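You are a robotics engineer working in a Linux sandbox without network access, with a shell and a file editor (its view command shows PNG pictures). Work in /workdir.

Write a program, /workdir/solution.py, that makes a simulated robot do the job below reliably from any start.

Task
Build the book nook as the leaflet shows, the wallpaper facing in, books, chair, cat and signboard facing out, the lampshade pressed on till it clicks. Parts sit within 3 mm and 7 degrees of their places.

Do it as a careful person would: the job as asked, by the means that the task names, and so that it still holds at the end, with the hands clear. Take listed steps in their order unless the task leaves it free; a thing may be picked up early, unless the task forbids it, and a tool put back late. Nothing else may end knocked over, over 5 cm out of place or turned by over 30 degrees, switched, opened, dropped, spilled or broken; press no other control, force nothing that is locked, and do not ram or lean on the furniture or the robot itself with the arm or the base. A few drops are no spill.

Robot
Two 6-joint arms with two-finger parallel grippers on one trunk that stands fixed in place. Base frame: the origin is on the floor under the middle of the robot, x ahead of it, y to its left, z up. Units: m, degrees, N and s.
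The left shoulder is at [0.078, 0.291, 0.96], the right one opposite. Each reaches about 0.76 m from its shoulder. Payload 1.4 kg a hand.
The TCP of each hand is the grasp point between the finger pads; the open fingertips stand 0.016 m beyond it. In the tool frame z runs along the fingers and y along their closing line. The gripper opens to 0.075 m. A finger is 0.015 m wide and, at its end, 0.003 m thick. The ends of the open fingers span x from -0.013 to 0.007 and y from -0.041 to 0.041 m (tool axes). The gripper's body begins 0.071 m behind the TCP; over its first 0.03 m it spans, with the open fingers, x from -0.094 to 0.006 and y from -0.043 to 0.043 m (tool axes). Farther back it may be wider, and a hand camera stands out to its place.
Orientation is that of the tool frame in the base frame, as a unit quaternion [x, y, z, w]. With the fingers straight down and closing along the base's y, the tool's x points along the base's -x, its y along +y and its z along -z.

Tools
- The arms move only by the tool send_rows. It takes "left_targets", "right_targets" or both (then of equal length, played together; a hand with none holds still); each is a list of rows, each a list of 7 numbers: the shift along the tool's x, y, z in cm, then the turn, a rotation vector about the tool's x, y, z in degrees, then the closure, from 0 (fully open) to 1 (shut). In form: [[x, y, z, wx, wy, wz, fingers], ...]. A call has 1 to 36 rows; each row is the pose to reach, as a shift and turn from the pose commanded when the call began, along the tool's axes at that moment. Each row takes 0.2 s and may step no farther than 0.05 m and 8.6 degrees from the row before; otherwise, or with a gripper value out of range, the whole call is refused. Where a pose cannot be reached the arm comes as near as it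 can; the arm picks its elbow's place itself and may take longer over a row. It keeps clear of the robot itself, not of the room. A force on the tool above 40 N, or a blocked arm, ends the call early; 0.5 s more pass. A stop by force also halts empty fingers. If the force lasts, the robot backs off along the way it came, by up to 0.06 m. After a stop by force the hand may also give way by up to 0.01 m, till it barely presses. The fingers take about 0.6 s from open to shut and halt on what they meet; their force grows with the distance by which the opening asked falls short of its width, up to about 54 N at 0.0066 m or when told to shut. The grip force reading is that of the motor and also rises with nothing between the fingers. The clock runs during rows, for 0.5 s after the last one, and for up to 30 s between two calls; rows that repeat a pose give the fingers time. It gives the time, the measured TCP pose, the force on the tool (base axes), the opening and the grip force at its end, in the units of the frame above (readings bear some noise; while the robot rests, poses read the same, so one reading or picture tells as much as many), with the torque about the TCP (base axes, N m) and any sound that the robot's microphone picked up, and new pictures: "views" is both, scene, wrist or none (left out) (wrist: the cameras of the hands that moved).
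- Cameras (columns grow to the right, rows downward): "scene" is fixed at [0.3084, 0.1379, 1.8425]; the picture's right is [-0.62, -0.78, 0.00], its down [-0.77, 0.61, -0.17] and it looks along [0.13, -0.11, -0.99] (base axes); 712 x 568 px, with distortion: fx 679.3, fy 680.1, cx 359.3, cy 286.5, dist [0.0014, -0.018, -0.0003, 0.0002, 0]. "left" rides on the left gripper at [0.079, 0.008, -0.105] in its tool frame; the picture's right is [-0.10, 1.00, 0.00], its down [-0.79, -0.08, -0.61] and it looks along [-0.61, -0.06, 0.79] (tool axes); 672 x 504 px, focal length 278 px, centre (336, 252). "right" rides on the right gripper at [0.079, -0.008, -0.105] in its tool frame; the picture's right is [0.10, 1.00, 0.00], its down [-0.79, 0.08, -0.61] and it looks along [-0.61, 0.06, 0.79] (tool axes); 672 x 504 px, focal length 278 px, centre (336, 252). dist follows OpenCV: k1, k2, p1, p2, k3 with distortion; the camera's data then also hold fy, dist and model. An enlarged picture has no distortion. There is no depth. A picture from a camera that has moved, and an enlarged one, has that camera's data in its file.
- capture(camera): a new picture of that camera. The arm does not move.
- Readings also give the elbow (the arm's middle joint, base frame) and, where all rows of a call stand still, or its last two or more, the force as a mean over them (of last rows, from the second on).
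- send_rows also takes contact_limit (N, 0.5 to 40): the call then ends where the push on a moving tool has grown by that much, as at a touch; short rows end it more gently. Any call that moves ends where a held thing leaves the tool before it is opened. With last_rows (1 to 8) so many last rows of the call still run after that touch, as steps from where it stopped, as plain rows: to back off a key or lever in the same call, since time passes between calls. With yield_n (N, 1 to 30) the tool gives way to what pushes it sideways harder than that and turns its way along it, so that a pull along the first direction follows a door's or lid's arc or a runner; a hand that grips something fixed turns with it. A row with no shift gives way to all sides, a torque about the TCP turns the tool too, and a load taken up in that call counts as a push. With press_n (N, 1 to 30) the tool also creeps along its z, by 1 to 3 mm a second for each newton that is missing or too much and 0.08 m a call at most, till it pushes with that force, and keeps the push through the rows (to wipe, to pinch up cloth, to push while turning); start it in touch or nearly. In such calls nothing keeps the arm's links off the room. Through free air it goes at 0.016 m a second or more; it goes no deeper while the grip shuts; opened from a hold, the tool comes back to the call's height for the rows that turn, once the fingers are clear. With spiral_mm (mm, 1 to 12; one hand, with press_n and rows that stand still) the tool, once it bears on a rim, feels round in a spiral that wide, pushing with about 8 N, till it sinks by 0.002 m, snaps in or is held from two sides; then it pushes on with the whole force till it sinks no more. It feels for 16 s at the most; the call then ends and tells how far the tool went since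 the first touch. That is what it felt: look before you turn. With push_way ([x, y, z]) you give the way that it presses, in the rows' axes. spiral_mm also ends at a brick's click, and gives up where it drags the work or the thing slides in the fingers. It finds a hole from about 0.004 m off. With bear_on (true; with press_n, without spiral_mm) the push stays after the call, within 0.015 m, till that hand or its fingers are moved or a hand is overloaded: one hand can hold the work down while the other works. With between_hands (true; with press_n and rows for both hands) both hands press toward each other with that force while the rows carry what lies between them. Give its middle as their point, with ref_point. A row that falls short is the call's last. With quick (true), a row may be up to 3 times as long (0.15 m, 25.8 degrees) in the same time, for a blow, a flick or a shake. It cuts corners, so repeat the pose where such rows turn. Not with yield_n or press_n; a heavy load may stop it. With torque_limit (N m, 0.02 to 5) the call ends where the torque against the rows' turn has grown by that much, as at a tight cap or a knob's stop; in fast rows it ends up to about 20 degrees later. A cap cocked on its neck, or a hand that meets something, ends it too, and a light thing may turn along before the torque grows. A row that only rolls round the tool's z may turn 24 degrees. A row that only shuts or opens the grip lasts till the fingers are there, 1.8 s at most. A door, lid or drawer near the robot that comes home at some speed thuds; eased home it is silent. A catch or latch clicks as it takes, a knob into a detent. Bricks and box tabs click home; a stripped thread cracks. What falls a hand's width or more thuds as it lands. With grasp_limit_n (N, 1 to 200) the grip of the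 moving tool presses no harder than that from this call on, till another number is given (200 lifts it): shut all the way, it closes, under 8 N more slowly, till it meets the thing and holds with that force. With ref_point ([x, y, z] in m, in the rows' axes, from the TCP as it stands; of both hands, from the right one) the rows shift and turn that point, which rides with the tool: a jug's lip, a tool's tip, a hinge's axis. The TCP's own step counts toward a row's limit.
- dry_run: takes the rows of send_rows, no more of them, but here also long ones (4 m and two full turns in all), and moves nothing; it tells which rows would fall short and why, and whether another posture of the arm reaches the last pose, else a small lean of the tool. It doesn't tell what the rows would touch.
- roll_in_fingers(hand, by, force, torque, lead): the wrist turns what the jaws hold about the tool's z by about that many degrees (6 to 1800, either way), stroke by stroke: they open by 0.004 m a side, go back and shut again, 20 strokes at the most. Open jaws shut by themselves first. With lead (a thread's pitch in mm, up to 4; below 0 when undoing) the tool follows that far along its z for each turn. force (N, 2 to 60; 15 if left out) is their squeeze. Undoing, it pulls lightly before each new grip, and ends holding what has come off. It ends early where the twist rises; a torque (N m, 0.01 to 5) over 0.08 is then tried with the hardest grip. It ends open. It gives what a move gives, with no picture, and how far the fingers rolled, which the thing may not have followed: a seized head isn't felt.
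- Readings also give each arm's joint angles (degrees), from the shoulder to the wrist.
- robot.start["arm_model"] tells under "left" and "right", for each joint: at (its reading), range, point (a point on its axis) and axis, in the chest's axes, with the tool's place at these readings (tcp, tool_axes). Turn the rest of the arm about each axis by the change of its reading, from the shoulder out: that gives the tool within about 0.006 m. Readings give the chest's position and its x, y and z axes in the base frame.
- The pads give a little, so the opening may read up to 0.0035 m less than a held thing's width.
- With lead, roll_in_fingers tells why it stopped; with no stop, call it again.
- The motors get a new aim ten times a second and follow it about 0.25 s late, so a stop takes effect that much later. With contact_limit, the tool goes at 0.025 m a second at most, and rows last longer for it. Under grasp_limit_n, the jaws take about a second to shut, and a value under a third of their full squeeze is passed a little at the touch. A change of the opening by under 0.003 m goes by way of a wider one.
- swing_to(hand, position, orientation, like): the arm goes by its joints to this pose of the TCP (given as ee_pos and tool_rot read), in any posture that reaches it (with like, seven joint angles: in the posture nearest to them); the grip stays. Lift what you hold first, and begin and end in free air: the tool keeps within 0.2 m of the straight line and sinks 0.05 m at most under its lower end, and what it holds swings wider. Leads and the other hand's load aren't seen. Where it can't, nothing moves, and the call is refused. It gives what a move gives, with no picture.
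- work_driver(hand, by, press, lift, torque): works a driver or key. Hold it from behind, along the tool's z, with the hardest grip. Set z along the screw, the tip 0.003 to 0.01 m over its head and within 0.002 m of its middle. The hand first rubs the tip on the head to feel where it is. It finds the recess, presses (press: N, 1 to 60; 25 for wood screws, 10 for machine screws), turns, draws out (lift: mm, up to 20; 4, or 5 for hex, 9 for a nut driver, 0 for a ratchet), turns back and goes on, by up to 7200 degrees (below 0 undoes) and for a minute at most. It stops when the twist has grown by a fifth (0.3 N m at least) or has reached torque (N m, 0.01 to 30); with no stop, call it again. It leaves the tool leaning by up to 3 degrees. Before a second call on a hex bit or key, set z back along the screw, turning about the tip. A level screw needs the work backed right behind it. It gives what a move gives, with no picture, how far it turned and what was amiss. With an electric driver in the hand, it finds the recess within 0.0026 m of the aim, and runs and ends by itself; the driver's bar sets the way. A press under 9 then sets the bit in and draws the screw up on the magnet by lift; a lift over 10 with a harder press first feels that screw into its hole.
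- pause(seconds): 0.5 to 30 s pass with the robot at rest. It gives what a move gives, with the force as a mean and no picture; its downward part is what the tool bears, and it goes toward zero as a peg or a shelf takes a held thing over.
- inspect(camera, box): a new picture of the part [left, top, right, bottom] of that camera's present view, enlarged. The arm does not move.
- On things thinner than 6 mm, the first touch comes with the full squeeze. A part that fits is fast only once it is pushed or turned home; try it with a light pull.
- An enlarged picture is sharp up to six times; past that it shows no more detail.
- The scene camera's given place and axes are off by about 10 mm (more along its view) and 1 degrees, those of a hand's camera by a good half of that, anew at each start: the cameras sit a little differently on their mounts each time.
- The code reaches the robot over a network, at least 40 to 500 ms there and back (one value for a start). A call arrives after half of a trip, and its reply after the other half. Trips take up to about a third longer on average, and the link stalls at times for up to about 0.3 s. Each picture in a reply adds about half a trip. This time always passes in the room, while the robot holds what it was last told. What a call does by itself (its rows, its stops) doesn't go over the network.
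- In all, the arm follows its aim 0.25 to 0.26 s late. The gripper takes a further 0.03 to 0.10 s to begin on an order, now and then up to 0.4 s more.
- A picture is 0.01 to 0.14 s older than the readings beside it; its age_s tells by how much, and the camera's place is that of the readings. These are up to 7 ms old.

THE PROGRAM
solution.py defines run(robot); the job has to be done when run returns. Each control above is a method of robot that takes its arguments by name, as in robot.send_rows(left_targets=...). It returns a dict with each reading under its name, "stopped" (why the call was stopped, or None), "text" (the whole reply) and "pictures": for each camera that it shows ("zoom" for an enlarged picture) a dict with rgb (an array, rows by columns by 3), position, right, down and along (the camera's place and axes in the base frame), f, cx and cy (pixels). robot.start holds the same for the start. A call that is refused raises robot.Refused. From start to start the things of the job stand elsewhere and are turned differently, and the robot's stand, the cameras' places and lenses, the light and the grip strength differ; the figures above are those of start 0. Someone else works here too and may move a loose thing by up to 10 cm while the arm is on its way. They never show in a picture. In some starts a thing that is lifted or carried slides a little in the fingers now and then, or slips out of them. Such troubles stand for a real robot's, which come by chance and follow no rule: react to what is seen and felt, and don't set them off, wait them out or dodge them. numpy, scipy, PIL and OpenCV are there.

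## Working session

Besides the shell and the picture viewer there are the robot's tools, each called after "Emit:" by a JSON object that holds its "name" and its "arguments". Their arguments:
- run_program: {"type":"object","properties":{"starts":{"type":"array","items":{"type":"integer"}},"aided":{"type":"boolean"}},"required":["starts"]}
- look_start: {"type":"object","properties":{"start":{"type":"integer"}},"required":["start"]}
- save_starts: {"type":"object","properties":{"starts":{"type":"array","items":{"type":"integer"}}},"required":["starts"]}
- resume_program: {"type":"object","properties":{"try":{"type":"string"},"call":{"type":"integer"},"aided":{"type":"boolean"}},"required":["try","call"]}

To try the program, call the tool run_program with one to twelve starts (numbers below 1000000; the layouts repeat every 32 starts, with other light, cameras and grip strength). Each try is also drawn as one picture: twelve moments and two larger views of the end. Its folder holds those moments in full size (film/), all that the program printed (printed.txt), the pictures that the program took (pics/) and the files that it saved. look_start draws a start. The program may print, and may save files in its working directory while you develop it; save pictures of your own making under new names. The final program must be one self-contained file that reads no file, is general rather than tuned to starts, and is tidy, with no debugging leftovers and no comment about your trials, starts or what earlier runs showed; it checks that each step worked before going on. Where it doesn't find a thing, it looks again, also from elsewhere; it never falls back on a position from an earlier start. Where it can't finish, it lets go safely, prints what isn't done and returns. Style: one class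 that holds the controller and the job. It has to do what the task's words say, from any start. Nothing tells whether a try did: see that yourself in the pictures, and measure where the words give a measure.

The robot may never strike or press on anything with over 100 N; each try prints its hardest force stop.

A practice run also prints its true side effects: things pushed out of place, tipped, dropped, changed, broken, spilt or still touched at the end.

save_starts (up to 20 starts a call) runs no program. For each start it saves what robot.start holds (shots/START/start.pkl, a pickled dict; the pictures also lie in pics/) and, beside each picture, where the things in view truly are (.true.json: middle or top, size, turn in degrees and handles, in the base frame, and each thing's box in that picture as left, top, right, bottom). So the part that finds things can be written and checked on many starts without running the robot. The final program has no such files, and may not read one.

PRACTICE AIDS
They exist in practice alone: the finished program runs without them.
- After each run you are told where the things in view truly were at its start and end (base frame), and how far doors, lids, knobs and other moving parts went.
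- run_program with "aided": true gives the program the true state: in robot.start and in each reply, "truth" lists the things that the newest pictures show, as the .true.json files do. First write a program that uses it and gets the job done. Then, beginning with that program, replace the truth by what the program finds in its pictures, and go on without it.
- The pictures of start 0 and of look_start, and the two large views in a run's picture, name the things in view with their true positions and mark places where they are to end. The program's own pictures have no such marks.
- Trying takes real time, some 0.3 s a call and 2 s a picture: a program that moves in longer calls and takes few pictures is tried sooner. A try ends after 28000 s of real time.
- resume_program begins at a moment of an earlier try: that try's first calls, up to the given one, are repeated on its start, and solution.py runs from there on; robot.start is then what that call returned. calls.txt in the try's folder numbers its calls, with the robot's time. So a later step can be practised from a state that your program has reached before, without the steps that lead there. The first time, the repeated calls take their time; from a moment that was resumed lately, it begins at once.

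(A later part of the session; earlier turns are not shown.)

View /workdir/tmp/a.png

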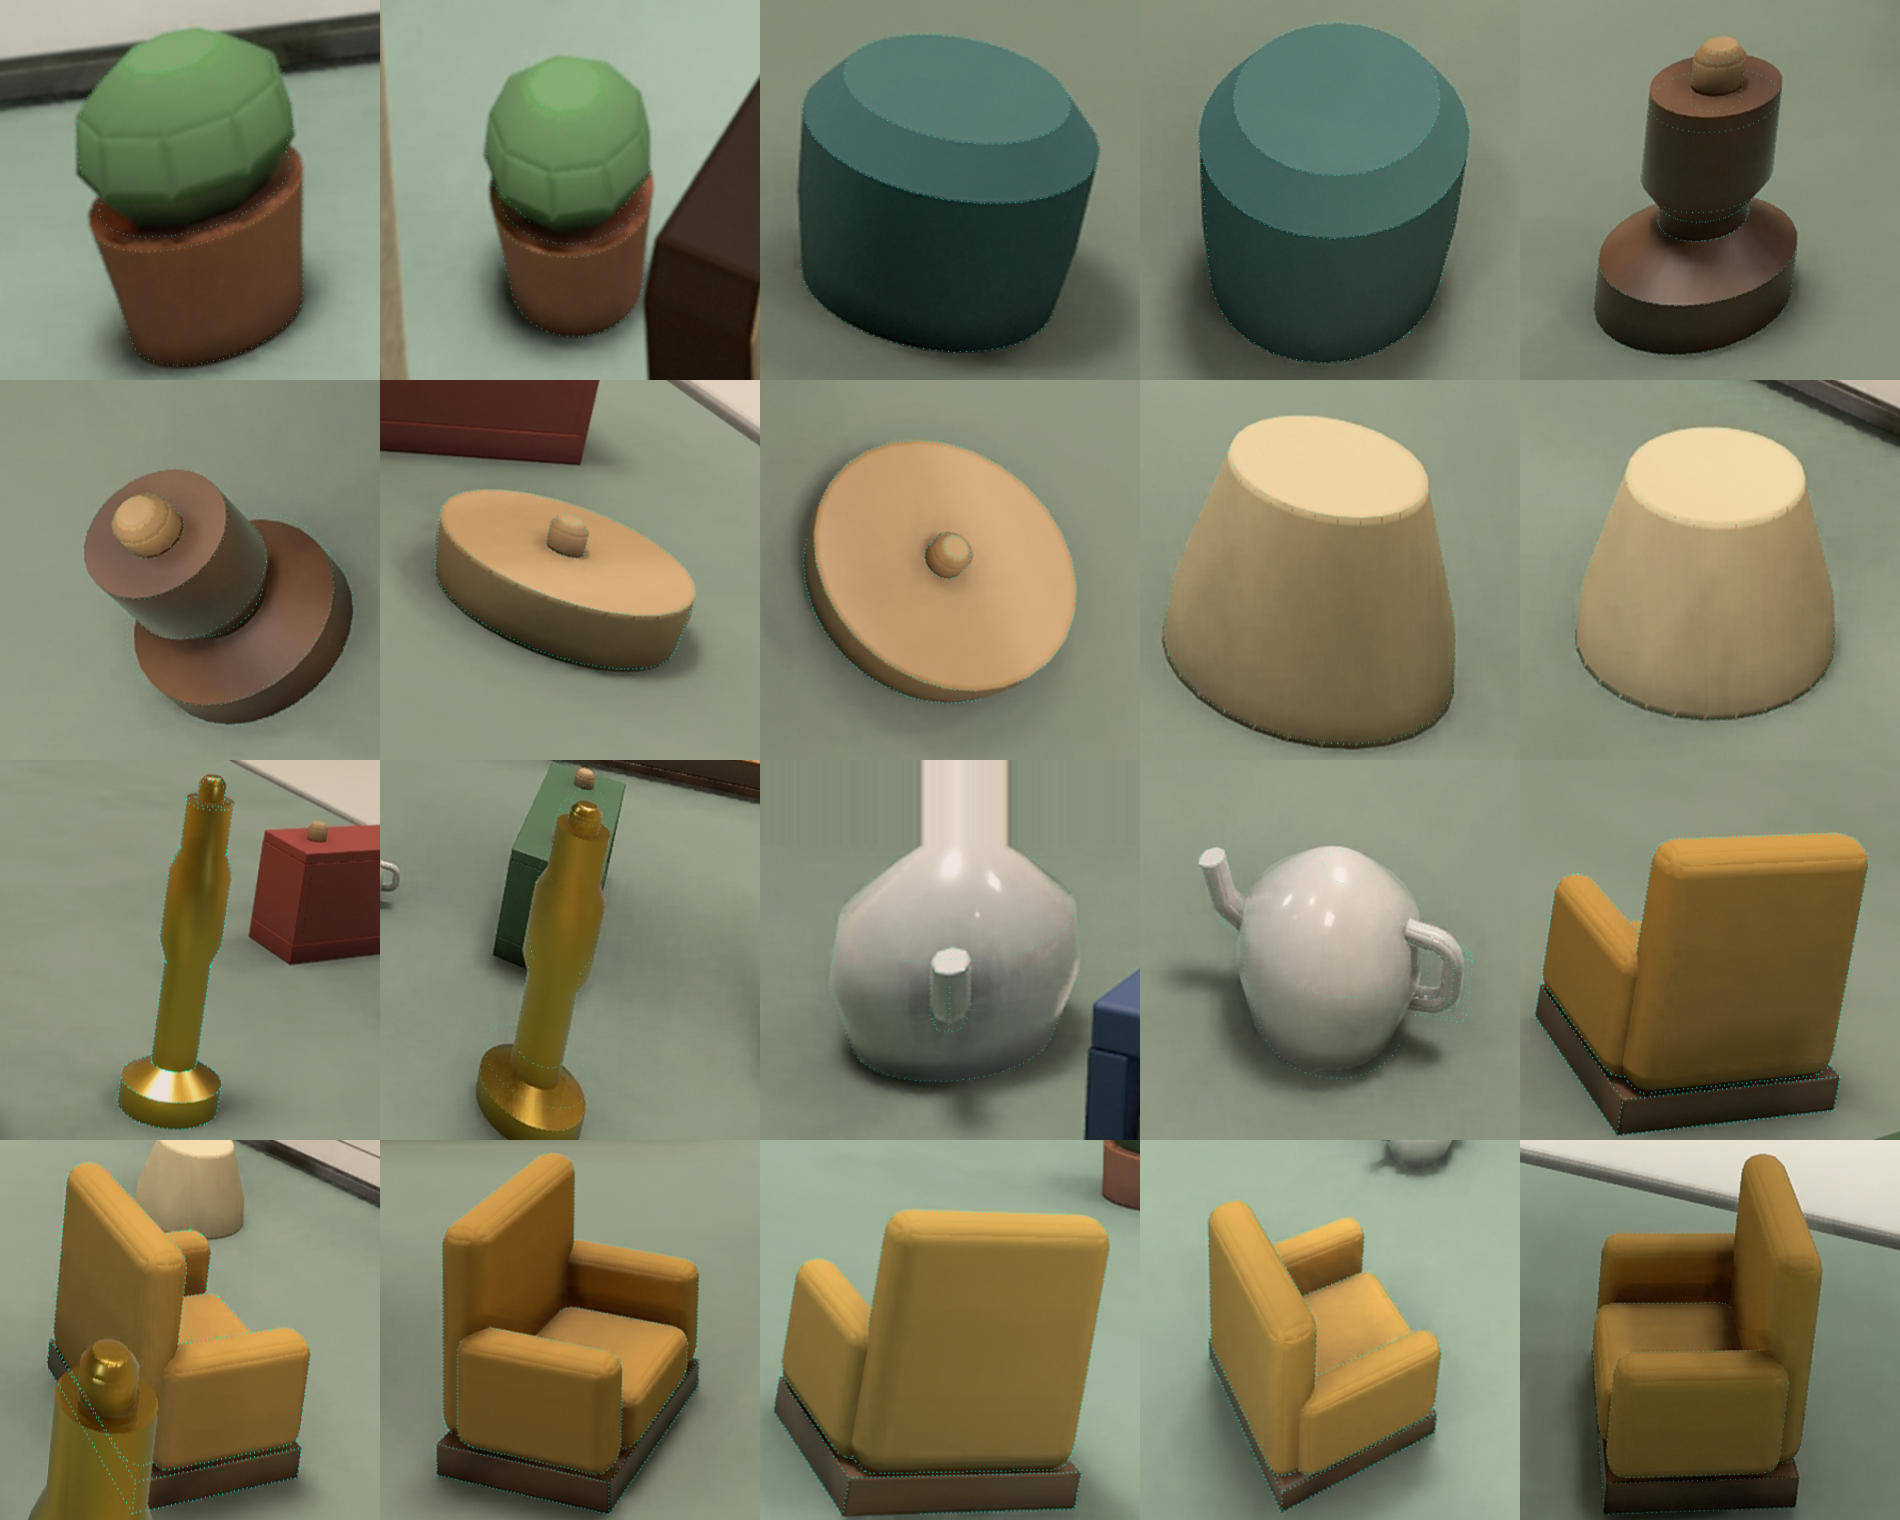

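```bash
cd /workdir && ls && ls src exp tmp runs && cat src/geom.py && cat src/vision.py
```

```text
exp
mk.sh
pics
runs
shots
solution.py
src
start0
tmp
exp:
e2.py
e3.py
e4.py
kin.py
par.py

runs:
002_start1
003_start1
004_start0
005_start0
005_start10
005_start5
006_start10
006_start5
007_start10
008_start10

src:
geom.py
parts.py
vision.py

tmp:
V.pkl
a.png
b.png
b1.py
cal.pkl
cal.py
e4.py
e4b.py
f.py
g.py
k.py
kfit.py
leaf.png
lib.py
m.py
m0.png
m1.png
mont.py
r1.py
rect.py
t.py
v.py
import math

import cv2
import numpy as np
from scipy.spatial import ConvexHull
from scipy.spatial.transform import Rotation

RAD = math.pi / 180
MM = 0.001
UP = np.array([0.0, 0.0, 1.0])


def pose(rotation=None, position=(0, 0, 0)):
    T = np.eye(4)
    if rotation is not None:
        T[:3, :3] = rotation
    T[:3, 3] = position
    return T


def shift(x=0.0, y=0.0, z=0.0):
    return pose(None, (x, y, z))


def turn(axis, angle):
    c, s = math.cos(angle), math.sin(angle)
    i, j = (axis + 1) % 3, (axis + 2) % 3
    T = np.eye(4)
    T[i, i], T[i, j], T[j, i], T[j, j] = c, -s, s, c
    return T


def upright(x, y, z, yaw):
    return shift(x, y, z) @ turn(2, yaw)


def inv(T):
    return pose(T[:3, :3].T, -T[:3, :3].T @ T[:3, 3])


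def apply(T, points):
    return np.asarray(points) @ T[:3, :3].T + T[:3, 3]


def from_vector(v):
    """Pose from a shift and a rotation vector."""
    return pose(cv2.Rodrigues(np.array(v[3:6], float))[0], v[:3])


def to_vector(T):
    return np.r_[T[:3, 3], Rotation.from_matrix(T[:3, :3]).as_rotvec()]


def blend(A, B, s):
    return A @ from_vector(s * to_vector(inv(A) @ B))


def yaw_of(T):
    return math.atan2(T[1, 0], T[0, 0])


def tilt_of(T):
    return math.acos(min(1.0, T[2, 2]))


def wrap(angle):
    return (angle + math.pi) % (2 * math.pi) - math.pi


def unit(v):
    return v / np.maximum(np.linalg.norm(v, axis=-1, keepdims=True), 1e-12)


def tool_pose(position, heading, lean):
    """Fingers down and leaning toward the heading; the closing line stays level."""
    return shift(*position) @ turn(2, heading) @ turn(1, math.pi - lean)


# ---------------------------------------------------------------- solids and pictures

UNKNOWN = (math.nan,) * 3


class Solid:
    """A convex piece, given by its corners in mm. Its paint is a colour, or a function of place and normal."""

    def __init__(self, corners, paint, outline=True):
        points = np.array(corners, float) * MM
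        hull = ConvexHull(points)
        self.points, self.paint = points[hull.vertices], paint
        self.planes = hull.equations[np.unique(np.round(hull.equations, 5) + 0.0, axis=0, return_index=True)[1]]
        self.centre = (points.min(0) + points.max(0)) / 2
        self.radius = np.linalg.norm(points - self.centre, axis=1).max()
        edges = []
        for face, (tri, others) in enumerate(zip(hull.simplices, hull.neighbors)):
            for k, other in enumerate(others):
                n, m = hull.equations[face, :3], hull.equations[other, :3]
                if outline and other > face and n @ m < 0.9999:
                    edges.append([points[tri[k - 1]], points[tri[k - 2]], n, m])
        self.edges = np.array(edges).reshape(-1, 4, 3)

    def colours(self, points, normals):
        return self.paint(points / MM, normals) if callable(self.paint) else self.paint


def box(xs, ys, zs, paint, outline=True):
    return Solid([(x, y, z) for x in xs for y in ys for z in zs], paint, outline)


def lathe(profile, paint, at=(0, 0), sides=24, outline=True):
    """A convex solid of revolution through the (radius, height) pairs."""
    a = np.arange(sides) * 2 * math.pi / sides
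    grow = 2 / (1 + math.cos(math.pi / sides))
    return Solid([(at[0] + grow * r * c, at[1] + grow * r * s, z)
                  for r, z in profile for c, s in zip(np.cos(a), np.sin(a))], paint, outline)


def rectangle(x, y, width, height):
    return np.array([(-1, -1), (1, -1), (1, 1), (-1, 1), (-1, -1)]) * (width / 2, height / 2) + (x, y)


def ellipse(x, y, a, b):
    t = np.linspace(0, 2 * math.pi, 65)
    return np.c_[x + a * np.cos(t), y + b * np.sin(t)]


def marks(lines, axis, level, side):
    """Lines drawn on the face at this level of an axis, which looks to this side, as edges."""
    normal = side * np.eye(3)[axis]
    lines = [np.insert(np.array(line, float), axis, level, axis=1) * MM for line in lines]
    return np.array([[a, b, normal, normal] for line in lines for a, b in zip(line, line[1:])])


class Shape:
    def __init__(self, solids, *drawn):
        self.solids = solids
        self.edges = np.concatenate([s.edges for s in solids] + list(drawn))
        bend = (self.edges[:, 2] * self.edges[:, 3]).sum(1)
        self.crease = (bend < 0.85) | (bend > 0.99999)
        self.points = np.concatenate([s.points for s in solids])
        self.low, self.high = self.points.min(0), self.points.max(0)
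        self.corners = np.array([(x, y, z) for x in (self.low[0], self.high[0]) for y in (self.low[1], self.high[1])
                                 for z in (self.low[2], self.high[2])])
        self.centres = np.array([s.centre for s in solids])
        self.radii = np.array([s.radius for s in solids])


class Body:
    def __init__(self, shape, at, name=""):
        self.shape, self.pose, self.name = shape, at, name


def cast(eye, rays, bodies, shrink=0.0):
    """Distance, colour and normal of what each ray meets first."""
    depth = np.full(len(rays), np.inf)
    colour, normal = np.full((len(rays), 3), np.nan), np.zeros((len(rays), 3))
    for body in bodies:
        R = body.pose[:3, :3]
        origin, ways = (eye - body.pose[:3, 3]) @ R, rays @ R
        to = body.shape.centres - origin
        near = (to ** 2).sum(1)[:, None] - (to @ ways.T) ** 2 < body.shape.radii[:, None] ** 2
        for k in np.flatnonzero(near.any(1)):
            solid, i = body.shape.solids[k], np.flatnonzero(near[k])
            slope = ways[i] @ solid.planes[:, :3].T
            t = -(solid.planes[:, :3] @ origin + solid.planes[:, 3] + shrink) / np.where(slope == 0, 1e-12, slope)
            entries = np.where(slope < 0, t, -np.inf)
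            face, enter = entries.argmax(1), entries.max(1)
            hit = (enter > 0) & (enter < np.where(slope >= 0, t, np.inf).min(1)) & (enter < depth[i])
            if hit.any():
                i, n = i[hit], solid.planes[face[hit], :3]
                depth[i], normal[i] = enter[hit], n @ R.T
                colour[i] = solid.colours(origin + ways[i] * enter[hit, None], n)
    return depth, colour, normal


def logs(rgb):
    return np.log(np.asarray(rgb, np.float32) + 8)


def chroma(log_rgb):
    return log_rgb[..., ::2] - log_rgb[..., 1:2]


class View:
    """A picture and the pose of its camera (x right, y down, z along the view)."""

    def __init__(self, picture, at=None, balance=(0, 0, 0)):
        self.rgb = picture["rgb"]
        axes = np.array([picture["right"], picture["down"], picture["along"]]).T
        self.given = pose(Rotation.from_matrix(axes).as_matrix(), picture["position"])
        self.pose = self.given if at is None else at
        self.f = np.array([picture["f"], picture.get("fy", picture["f"])])
        self.centre = np.array([picture["cx"], picture["cy"]]) - 0.5
        self.size = np.array(self.rgb.shape[1::-1])
        self.balance = np.array(balance, np.float32)
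        self.smooth = cv2.GaussianBlur(self.rgb.astype(np.float32), (0, 0), 0.6)

    @property
    def eye(self):
        return self.pose[:3, 3]

    def project(self, points):
        c = (points - self.eye) @ self.pose[:3, :3]
        return c[..., :2] / np.maximum(c[..., 2:], 1e-3) * self.f + self.centre

    def rays(self, pixels):
        d = (np.asarray(pixels) - self.centre) / self.f
        return unit(np.concatenate([d, np.ones_like(d[..., :1])], -1)) @ self.pose[:3, :3].T

    def on_level(self, pixels, z):
        rays = self.rays(pixels)
        return self.eye + rays * (z - self.eye[2]) / rays[..., 2:]

    def inside(self, pixels, margin=3):
        return ((pixels > margin) & (pixels < self.size - 1 - margin)).all(-1)

    def sample(self, pixels):
        p = pixels.astype(np.float32)
        return cv2.remap(self.smooth, p[..., 0], p[..., 1], cv2.INTER_LINEAR, borderMode=cv2.BORDER_REPLICATE)


def visible_edges(view, targets, others, most):
    """Points on the edges that the view should show: place, pixel, image normal and the colours on both sides."""
    ends = []
    for body in targets:
        edges = body.shape.edges
        sight = unit(apply(inv(body.pose), view.eye) - edges[:, 0])
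        one, two = (sight * edges[:, 2]).sum(1), (sight * edges[:, 3]).sum(1)
        keep = (one * two < 0) | (body.shape.crease & (np.minimum(one, two) > 0.12))
        ends.append(apply(body.pose, edges[keep, :2]))
    ends = np.concatenate(ends)
    middle = np.maximum((ends.mean(1) - view.eye) @ view.pose[:3, 2], 0.04)
    sight = unit(ends.mean(1) - view.eye)
    length = np.linalg.norm(np.cross(ends[:, 1] - ends[:, 0], sight), axis=1) * view.f[0] / middle
    total = np.cumsum(length)
    s = np.arange(2, total[-1] if len(total) else 0, 4.0)
    k = np.searchsorted(total, s)
    way = ends[k, 1] - ends[k, 0]
    points = ends[k, 1] - way * ((total[k] - s) / length[k])[:, None]
    keep = np.flatnonzero(view.inside(view.project(points)) & ((points - view.eye) @ view.pose[:3, 2] > 0.03))
    keep = keep[np.linspace(0, len(keep) - 1, min(len(keep), most)).astype(int)]
    points, way = points[keep], unit(way[keep])
    bodies = list(targets) + list(others)
    distance = np.linalg.norm(points - view.eye, axis=1)
    keep = cast(view.eye, unit(points - view.eye), bodies, 0.12 * MM)[0] > distance
    points, way, distance = points[keep], way[keep], distance[keep]
    pixels = view.project(points)
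    along = unit(view.project(points + way * 1e-5) - pixels)
    across = along[:, ::-1] * (-1, 1)
    depth, colour, normal = (a.reshape(2, len(points), *a.shape[1:]) for a in cast(
        view.eye, view.rays(np.concatenate([pixels - 2 * across, pixels + 2 * across])), bodies))
    step = 25 * distance / view.f[0]
    same = ((np.nan_to_num(colour[0]) == np.nan_to_num(colour[1])).all(1) & ((normal[0] * normal[1]).sum(1) > 0.9)
            & (np.abs(np.minimum(depth, 9)[0] - np.minimum(depth, 9)[1]) < step))
    keep = ~same & (depth.min(0) > distance - step)
    return points[keep], pixels[keep], across[keep], colour[:, keep]


def edge_candidates(view, pixels, across, colours, reach):
    """Where, across each expected edge, the picture has steps, and how well each fits the expected colours."""
    s = np.arange(-reach - 4, reach + 5)
    line = pixels[:, None] + across[:, None] * s[:, None]
    along = across[:, None, ::-1] * (1, -1)
    rgb = sum(view.sample(line + along * t) for t in (-2.4, -1.2, 0, 1.2, 2.4)) / 5
    level = logs(rgb) + view.balance
    slope = np.linalg.norm(rgb[:, 4:-2] - rgb[:, 2:-4], axis=2)
    before, at, after = slope[:, :-2], slope[:, 1:-1], slope[:, 2:]
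    peak = (at >= before) & (at > after) & view.inside(line[:, 4:-4], 1)
    offset = s[4:-4] + 0.5 * (before - after) / np.minimum(before - 2 * at + after, -1e-6)
    contrast = at / (rgb[:, 4:-4].mean(2) + 40)
    weight = peak * contrast ** 2 / (contrast ** 2 + 0.16 ** 2)
    for seen, wanted in ((level[:, 1:-7], colours[0]), (level[:, 7:-1], colours[1])):
        spread = 0.2 ** 2 + (4 * np.exp(-seen.mean(2))) ** 2
        miss = ((chroma(seen) - chroma(logs(wanted))[:, None]) ** 2).sum(2) / spread
        miss += (np.maximum(np.abs(seen.mean(2) - logs(wanted).mean(1)[:, None]) - 0.6, 0) / 0.35) ** 2
        weight = weight * np.where(np.isnan(miss), 0.7, 0.25 + 0.75 * np.exp(-0.5 * miss))
    best = np.argsort(-weight, axis=1)[:, :2 + reach // 3]
    weight = np.take_along_axis(weight, best, 1)
    return np.where(weight > 0, np.take_along_axis(offset, best, 1), 1e3), weight


class Fit:
    """Lays bodies, as one rigid group, onto the edges in pictures.

    The unknown is a small shift and turn in the given frame, with the spread expected beforehand (six
    deviations or a covariance). Afterwards: motion (base frame), covariance, support (share of the edges
    that were found) and count (edge points in sight).
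    """

    def __init__(self, targets, sights, frame, spread, most=700):
        self.sights, self.frame, self.most = sights, frame, most
        self.starts = [(body.shape, body.pose) for body in targets]
        spread = np.array(spread, float)
        self.covariance = np.diag(spread ** 2) if spread.ndim == 1 else spread
        self.prior = np.linalg.inv(self.covariance)
        self.vector = np.zeros(6)
        self.support, self.count, self.evidence = 0.0, 0, np.zeros((6, 6))

    @property
    def motion(self):
        return self.frame @ from_vector(self.vector) @ inv(self.frame)

    def gather(self, reach):
        motion = self.motion
        frame = motion @ self.frame
        targets = [Body(shape, motion @ at) for shape, at in self.starts]
        rows, offsets, weights = [], [], []
        for view, others in self.sights:
            points, pixels, across, colours = visible_edges(view, targets, others, self.most)
            if len(points):
                offset, weight = edge_candidates(view, pixels, across, colours, reach)
                c = (points - view.eye) @ view.pose[:3, :3]
                g = across * view.f / c[:, 2:]
                g = np.c_[g, -(g * c[:, :2]).sum(1) / c[:, 2]] @ view.pose[:3, :3].T
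                rows.append(np.c_[g, np.cross(points - frame[:3, 3], g)] @ np.kron(np.eye(2), self.frame[:3, :3]))
                offsets.append(offset)
                weights.append(weight)
        self.count = sum(map(len, rows))
        return [np.concatenate(a) for a in (rows, offsets, weights)] if self.count >= 12 else None

    @staticmethod
    def match(found, step, sigma):
        rows, offsets, weights = found
        return weights * np.exp(-0.5 * ((offsets - (rows @ step)[:, None]) / sigma) ** 2)

    def descend(self, found, step, sigmas):
        rows, offsets, _ = found
        for sigma in sigmas:
            match = self.match(found, step, sigma)
            total = match.sum(1) + 0.08
            trust = min(1.0, 150 / len(rows)) / max(sigma, 0.7) ** 2
            self.evidence = trust * rows.T @ (rows * (match.sum(1) / total)[:, None])
            pull = trust * rows.T @ ((match * offsets).sum(1) / total)
            step = np.linalg.solve(self.evidence + self.prior, pull - self.prior @ self.vector)
        return step

    def merit(self, found, step, sigma):
        v = self.vector + step
        return 60 * np.log(1 + self.match(found, step, sigma).max(1) / 0.15).mean() - 0.5 * v @ self.prior @ v

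    def search(self, reach):
        """Tries the shifts that move the outline by up to so many pixels, and refines the best few."""
        found = self.gather(int(reach * 1.2) + 3)
        if found:
            rows = found[0]
            root = np.linalg.cholesky(self.covariance)
            gain, axes = np.linalg.eigh(root.T @ rows.T @ rows @ root / len(rows))
            axes, gain = root @ axes[:, -3:], np.sqrt(2 * np.maximum(gain[-3:], 1e-9))
            pitch = max(2.0, reach / 7)
            ticks = [np.arange(-n, n + 1) * pitch / g for g in gain for n in [int(min(reach, 3 * g) / pitch)]]
            ticks[0] = ticks[0][np.abs(ticks[0]) * gain[0] < 3.5 * pitch]
            steps = np.stack(np.meshgrid(*ticks), -1).reshape(-1, 3) @ axes.T
            few = [a[::max(1, len(rows) // 150)] for a in found]
            order = list(np.argsort([-self.merit(few, step, 0.8 * pitch) for step in steps]))
            tried = []
            while order and len(tried) < 5:
                first = steps[order[0]]
                tried.append(self.descend(found, first, np.geomspace(1.2 * pitch, 1.0, 14)))
                order = [k for k in order if np.sqrt(np.mean((few[0] @ (steps[k] - first)) ** 2)) > 1.2 * pitch]
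            self.vector = self.vector + max(tried, key=lambda step: self.merit(found, step, 1.2))
        return self.refine()

    def refine(self, rounds=((7, 2.5), (4, 1.2))):
        for reach, sigma in rounds:
            found = self.gather(reach)
            if not found:
                self.support = 0.0
                return self
            step = self.descend(found, np.zeros(6), np.geomspace(sigma, 0.8, 8))
            self.vector = self.vector + step
            self.support = float(np.minimum(self.match(found, step, 1.0).max(1) / 0.25, 1).mean())
        self.covariance = np.linalg.inv(self.evidence + self.prior)
        return self
```

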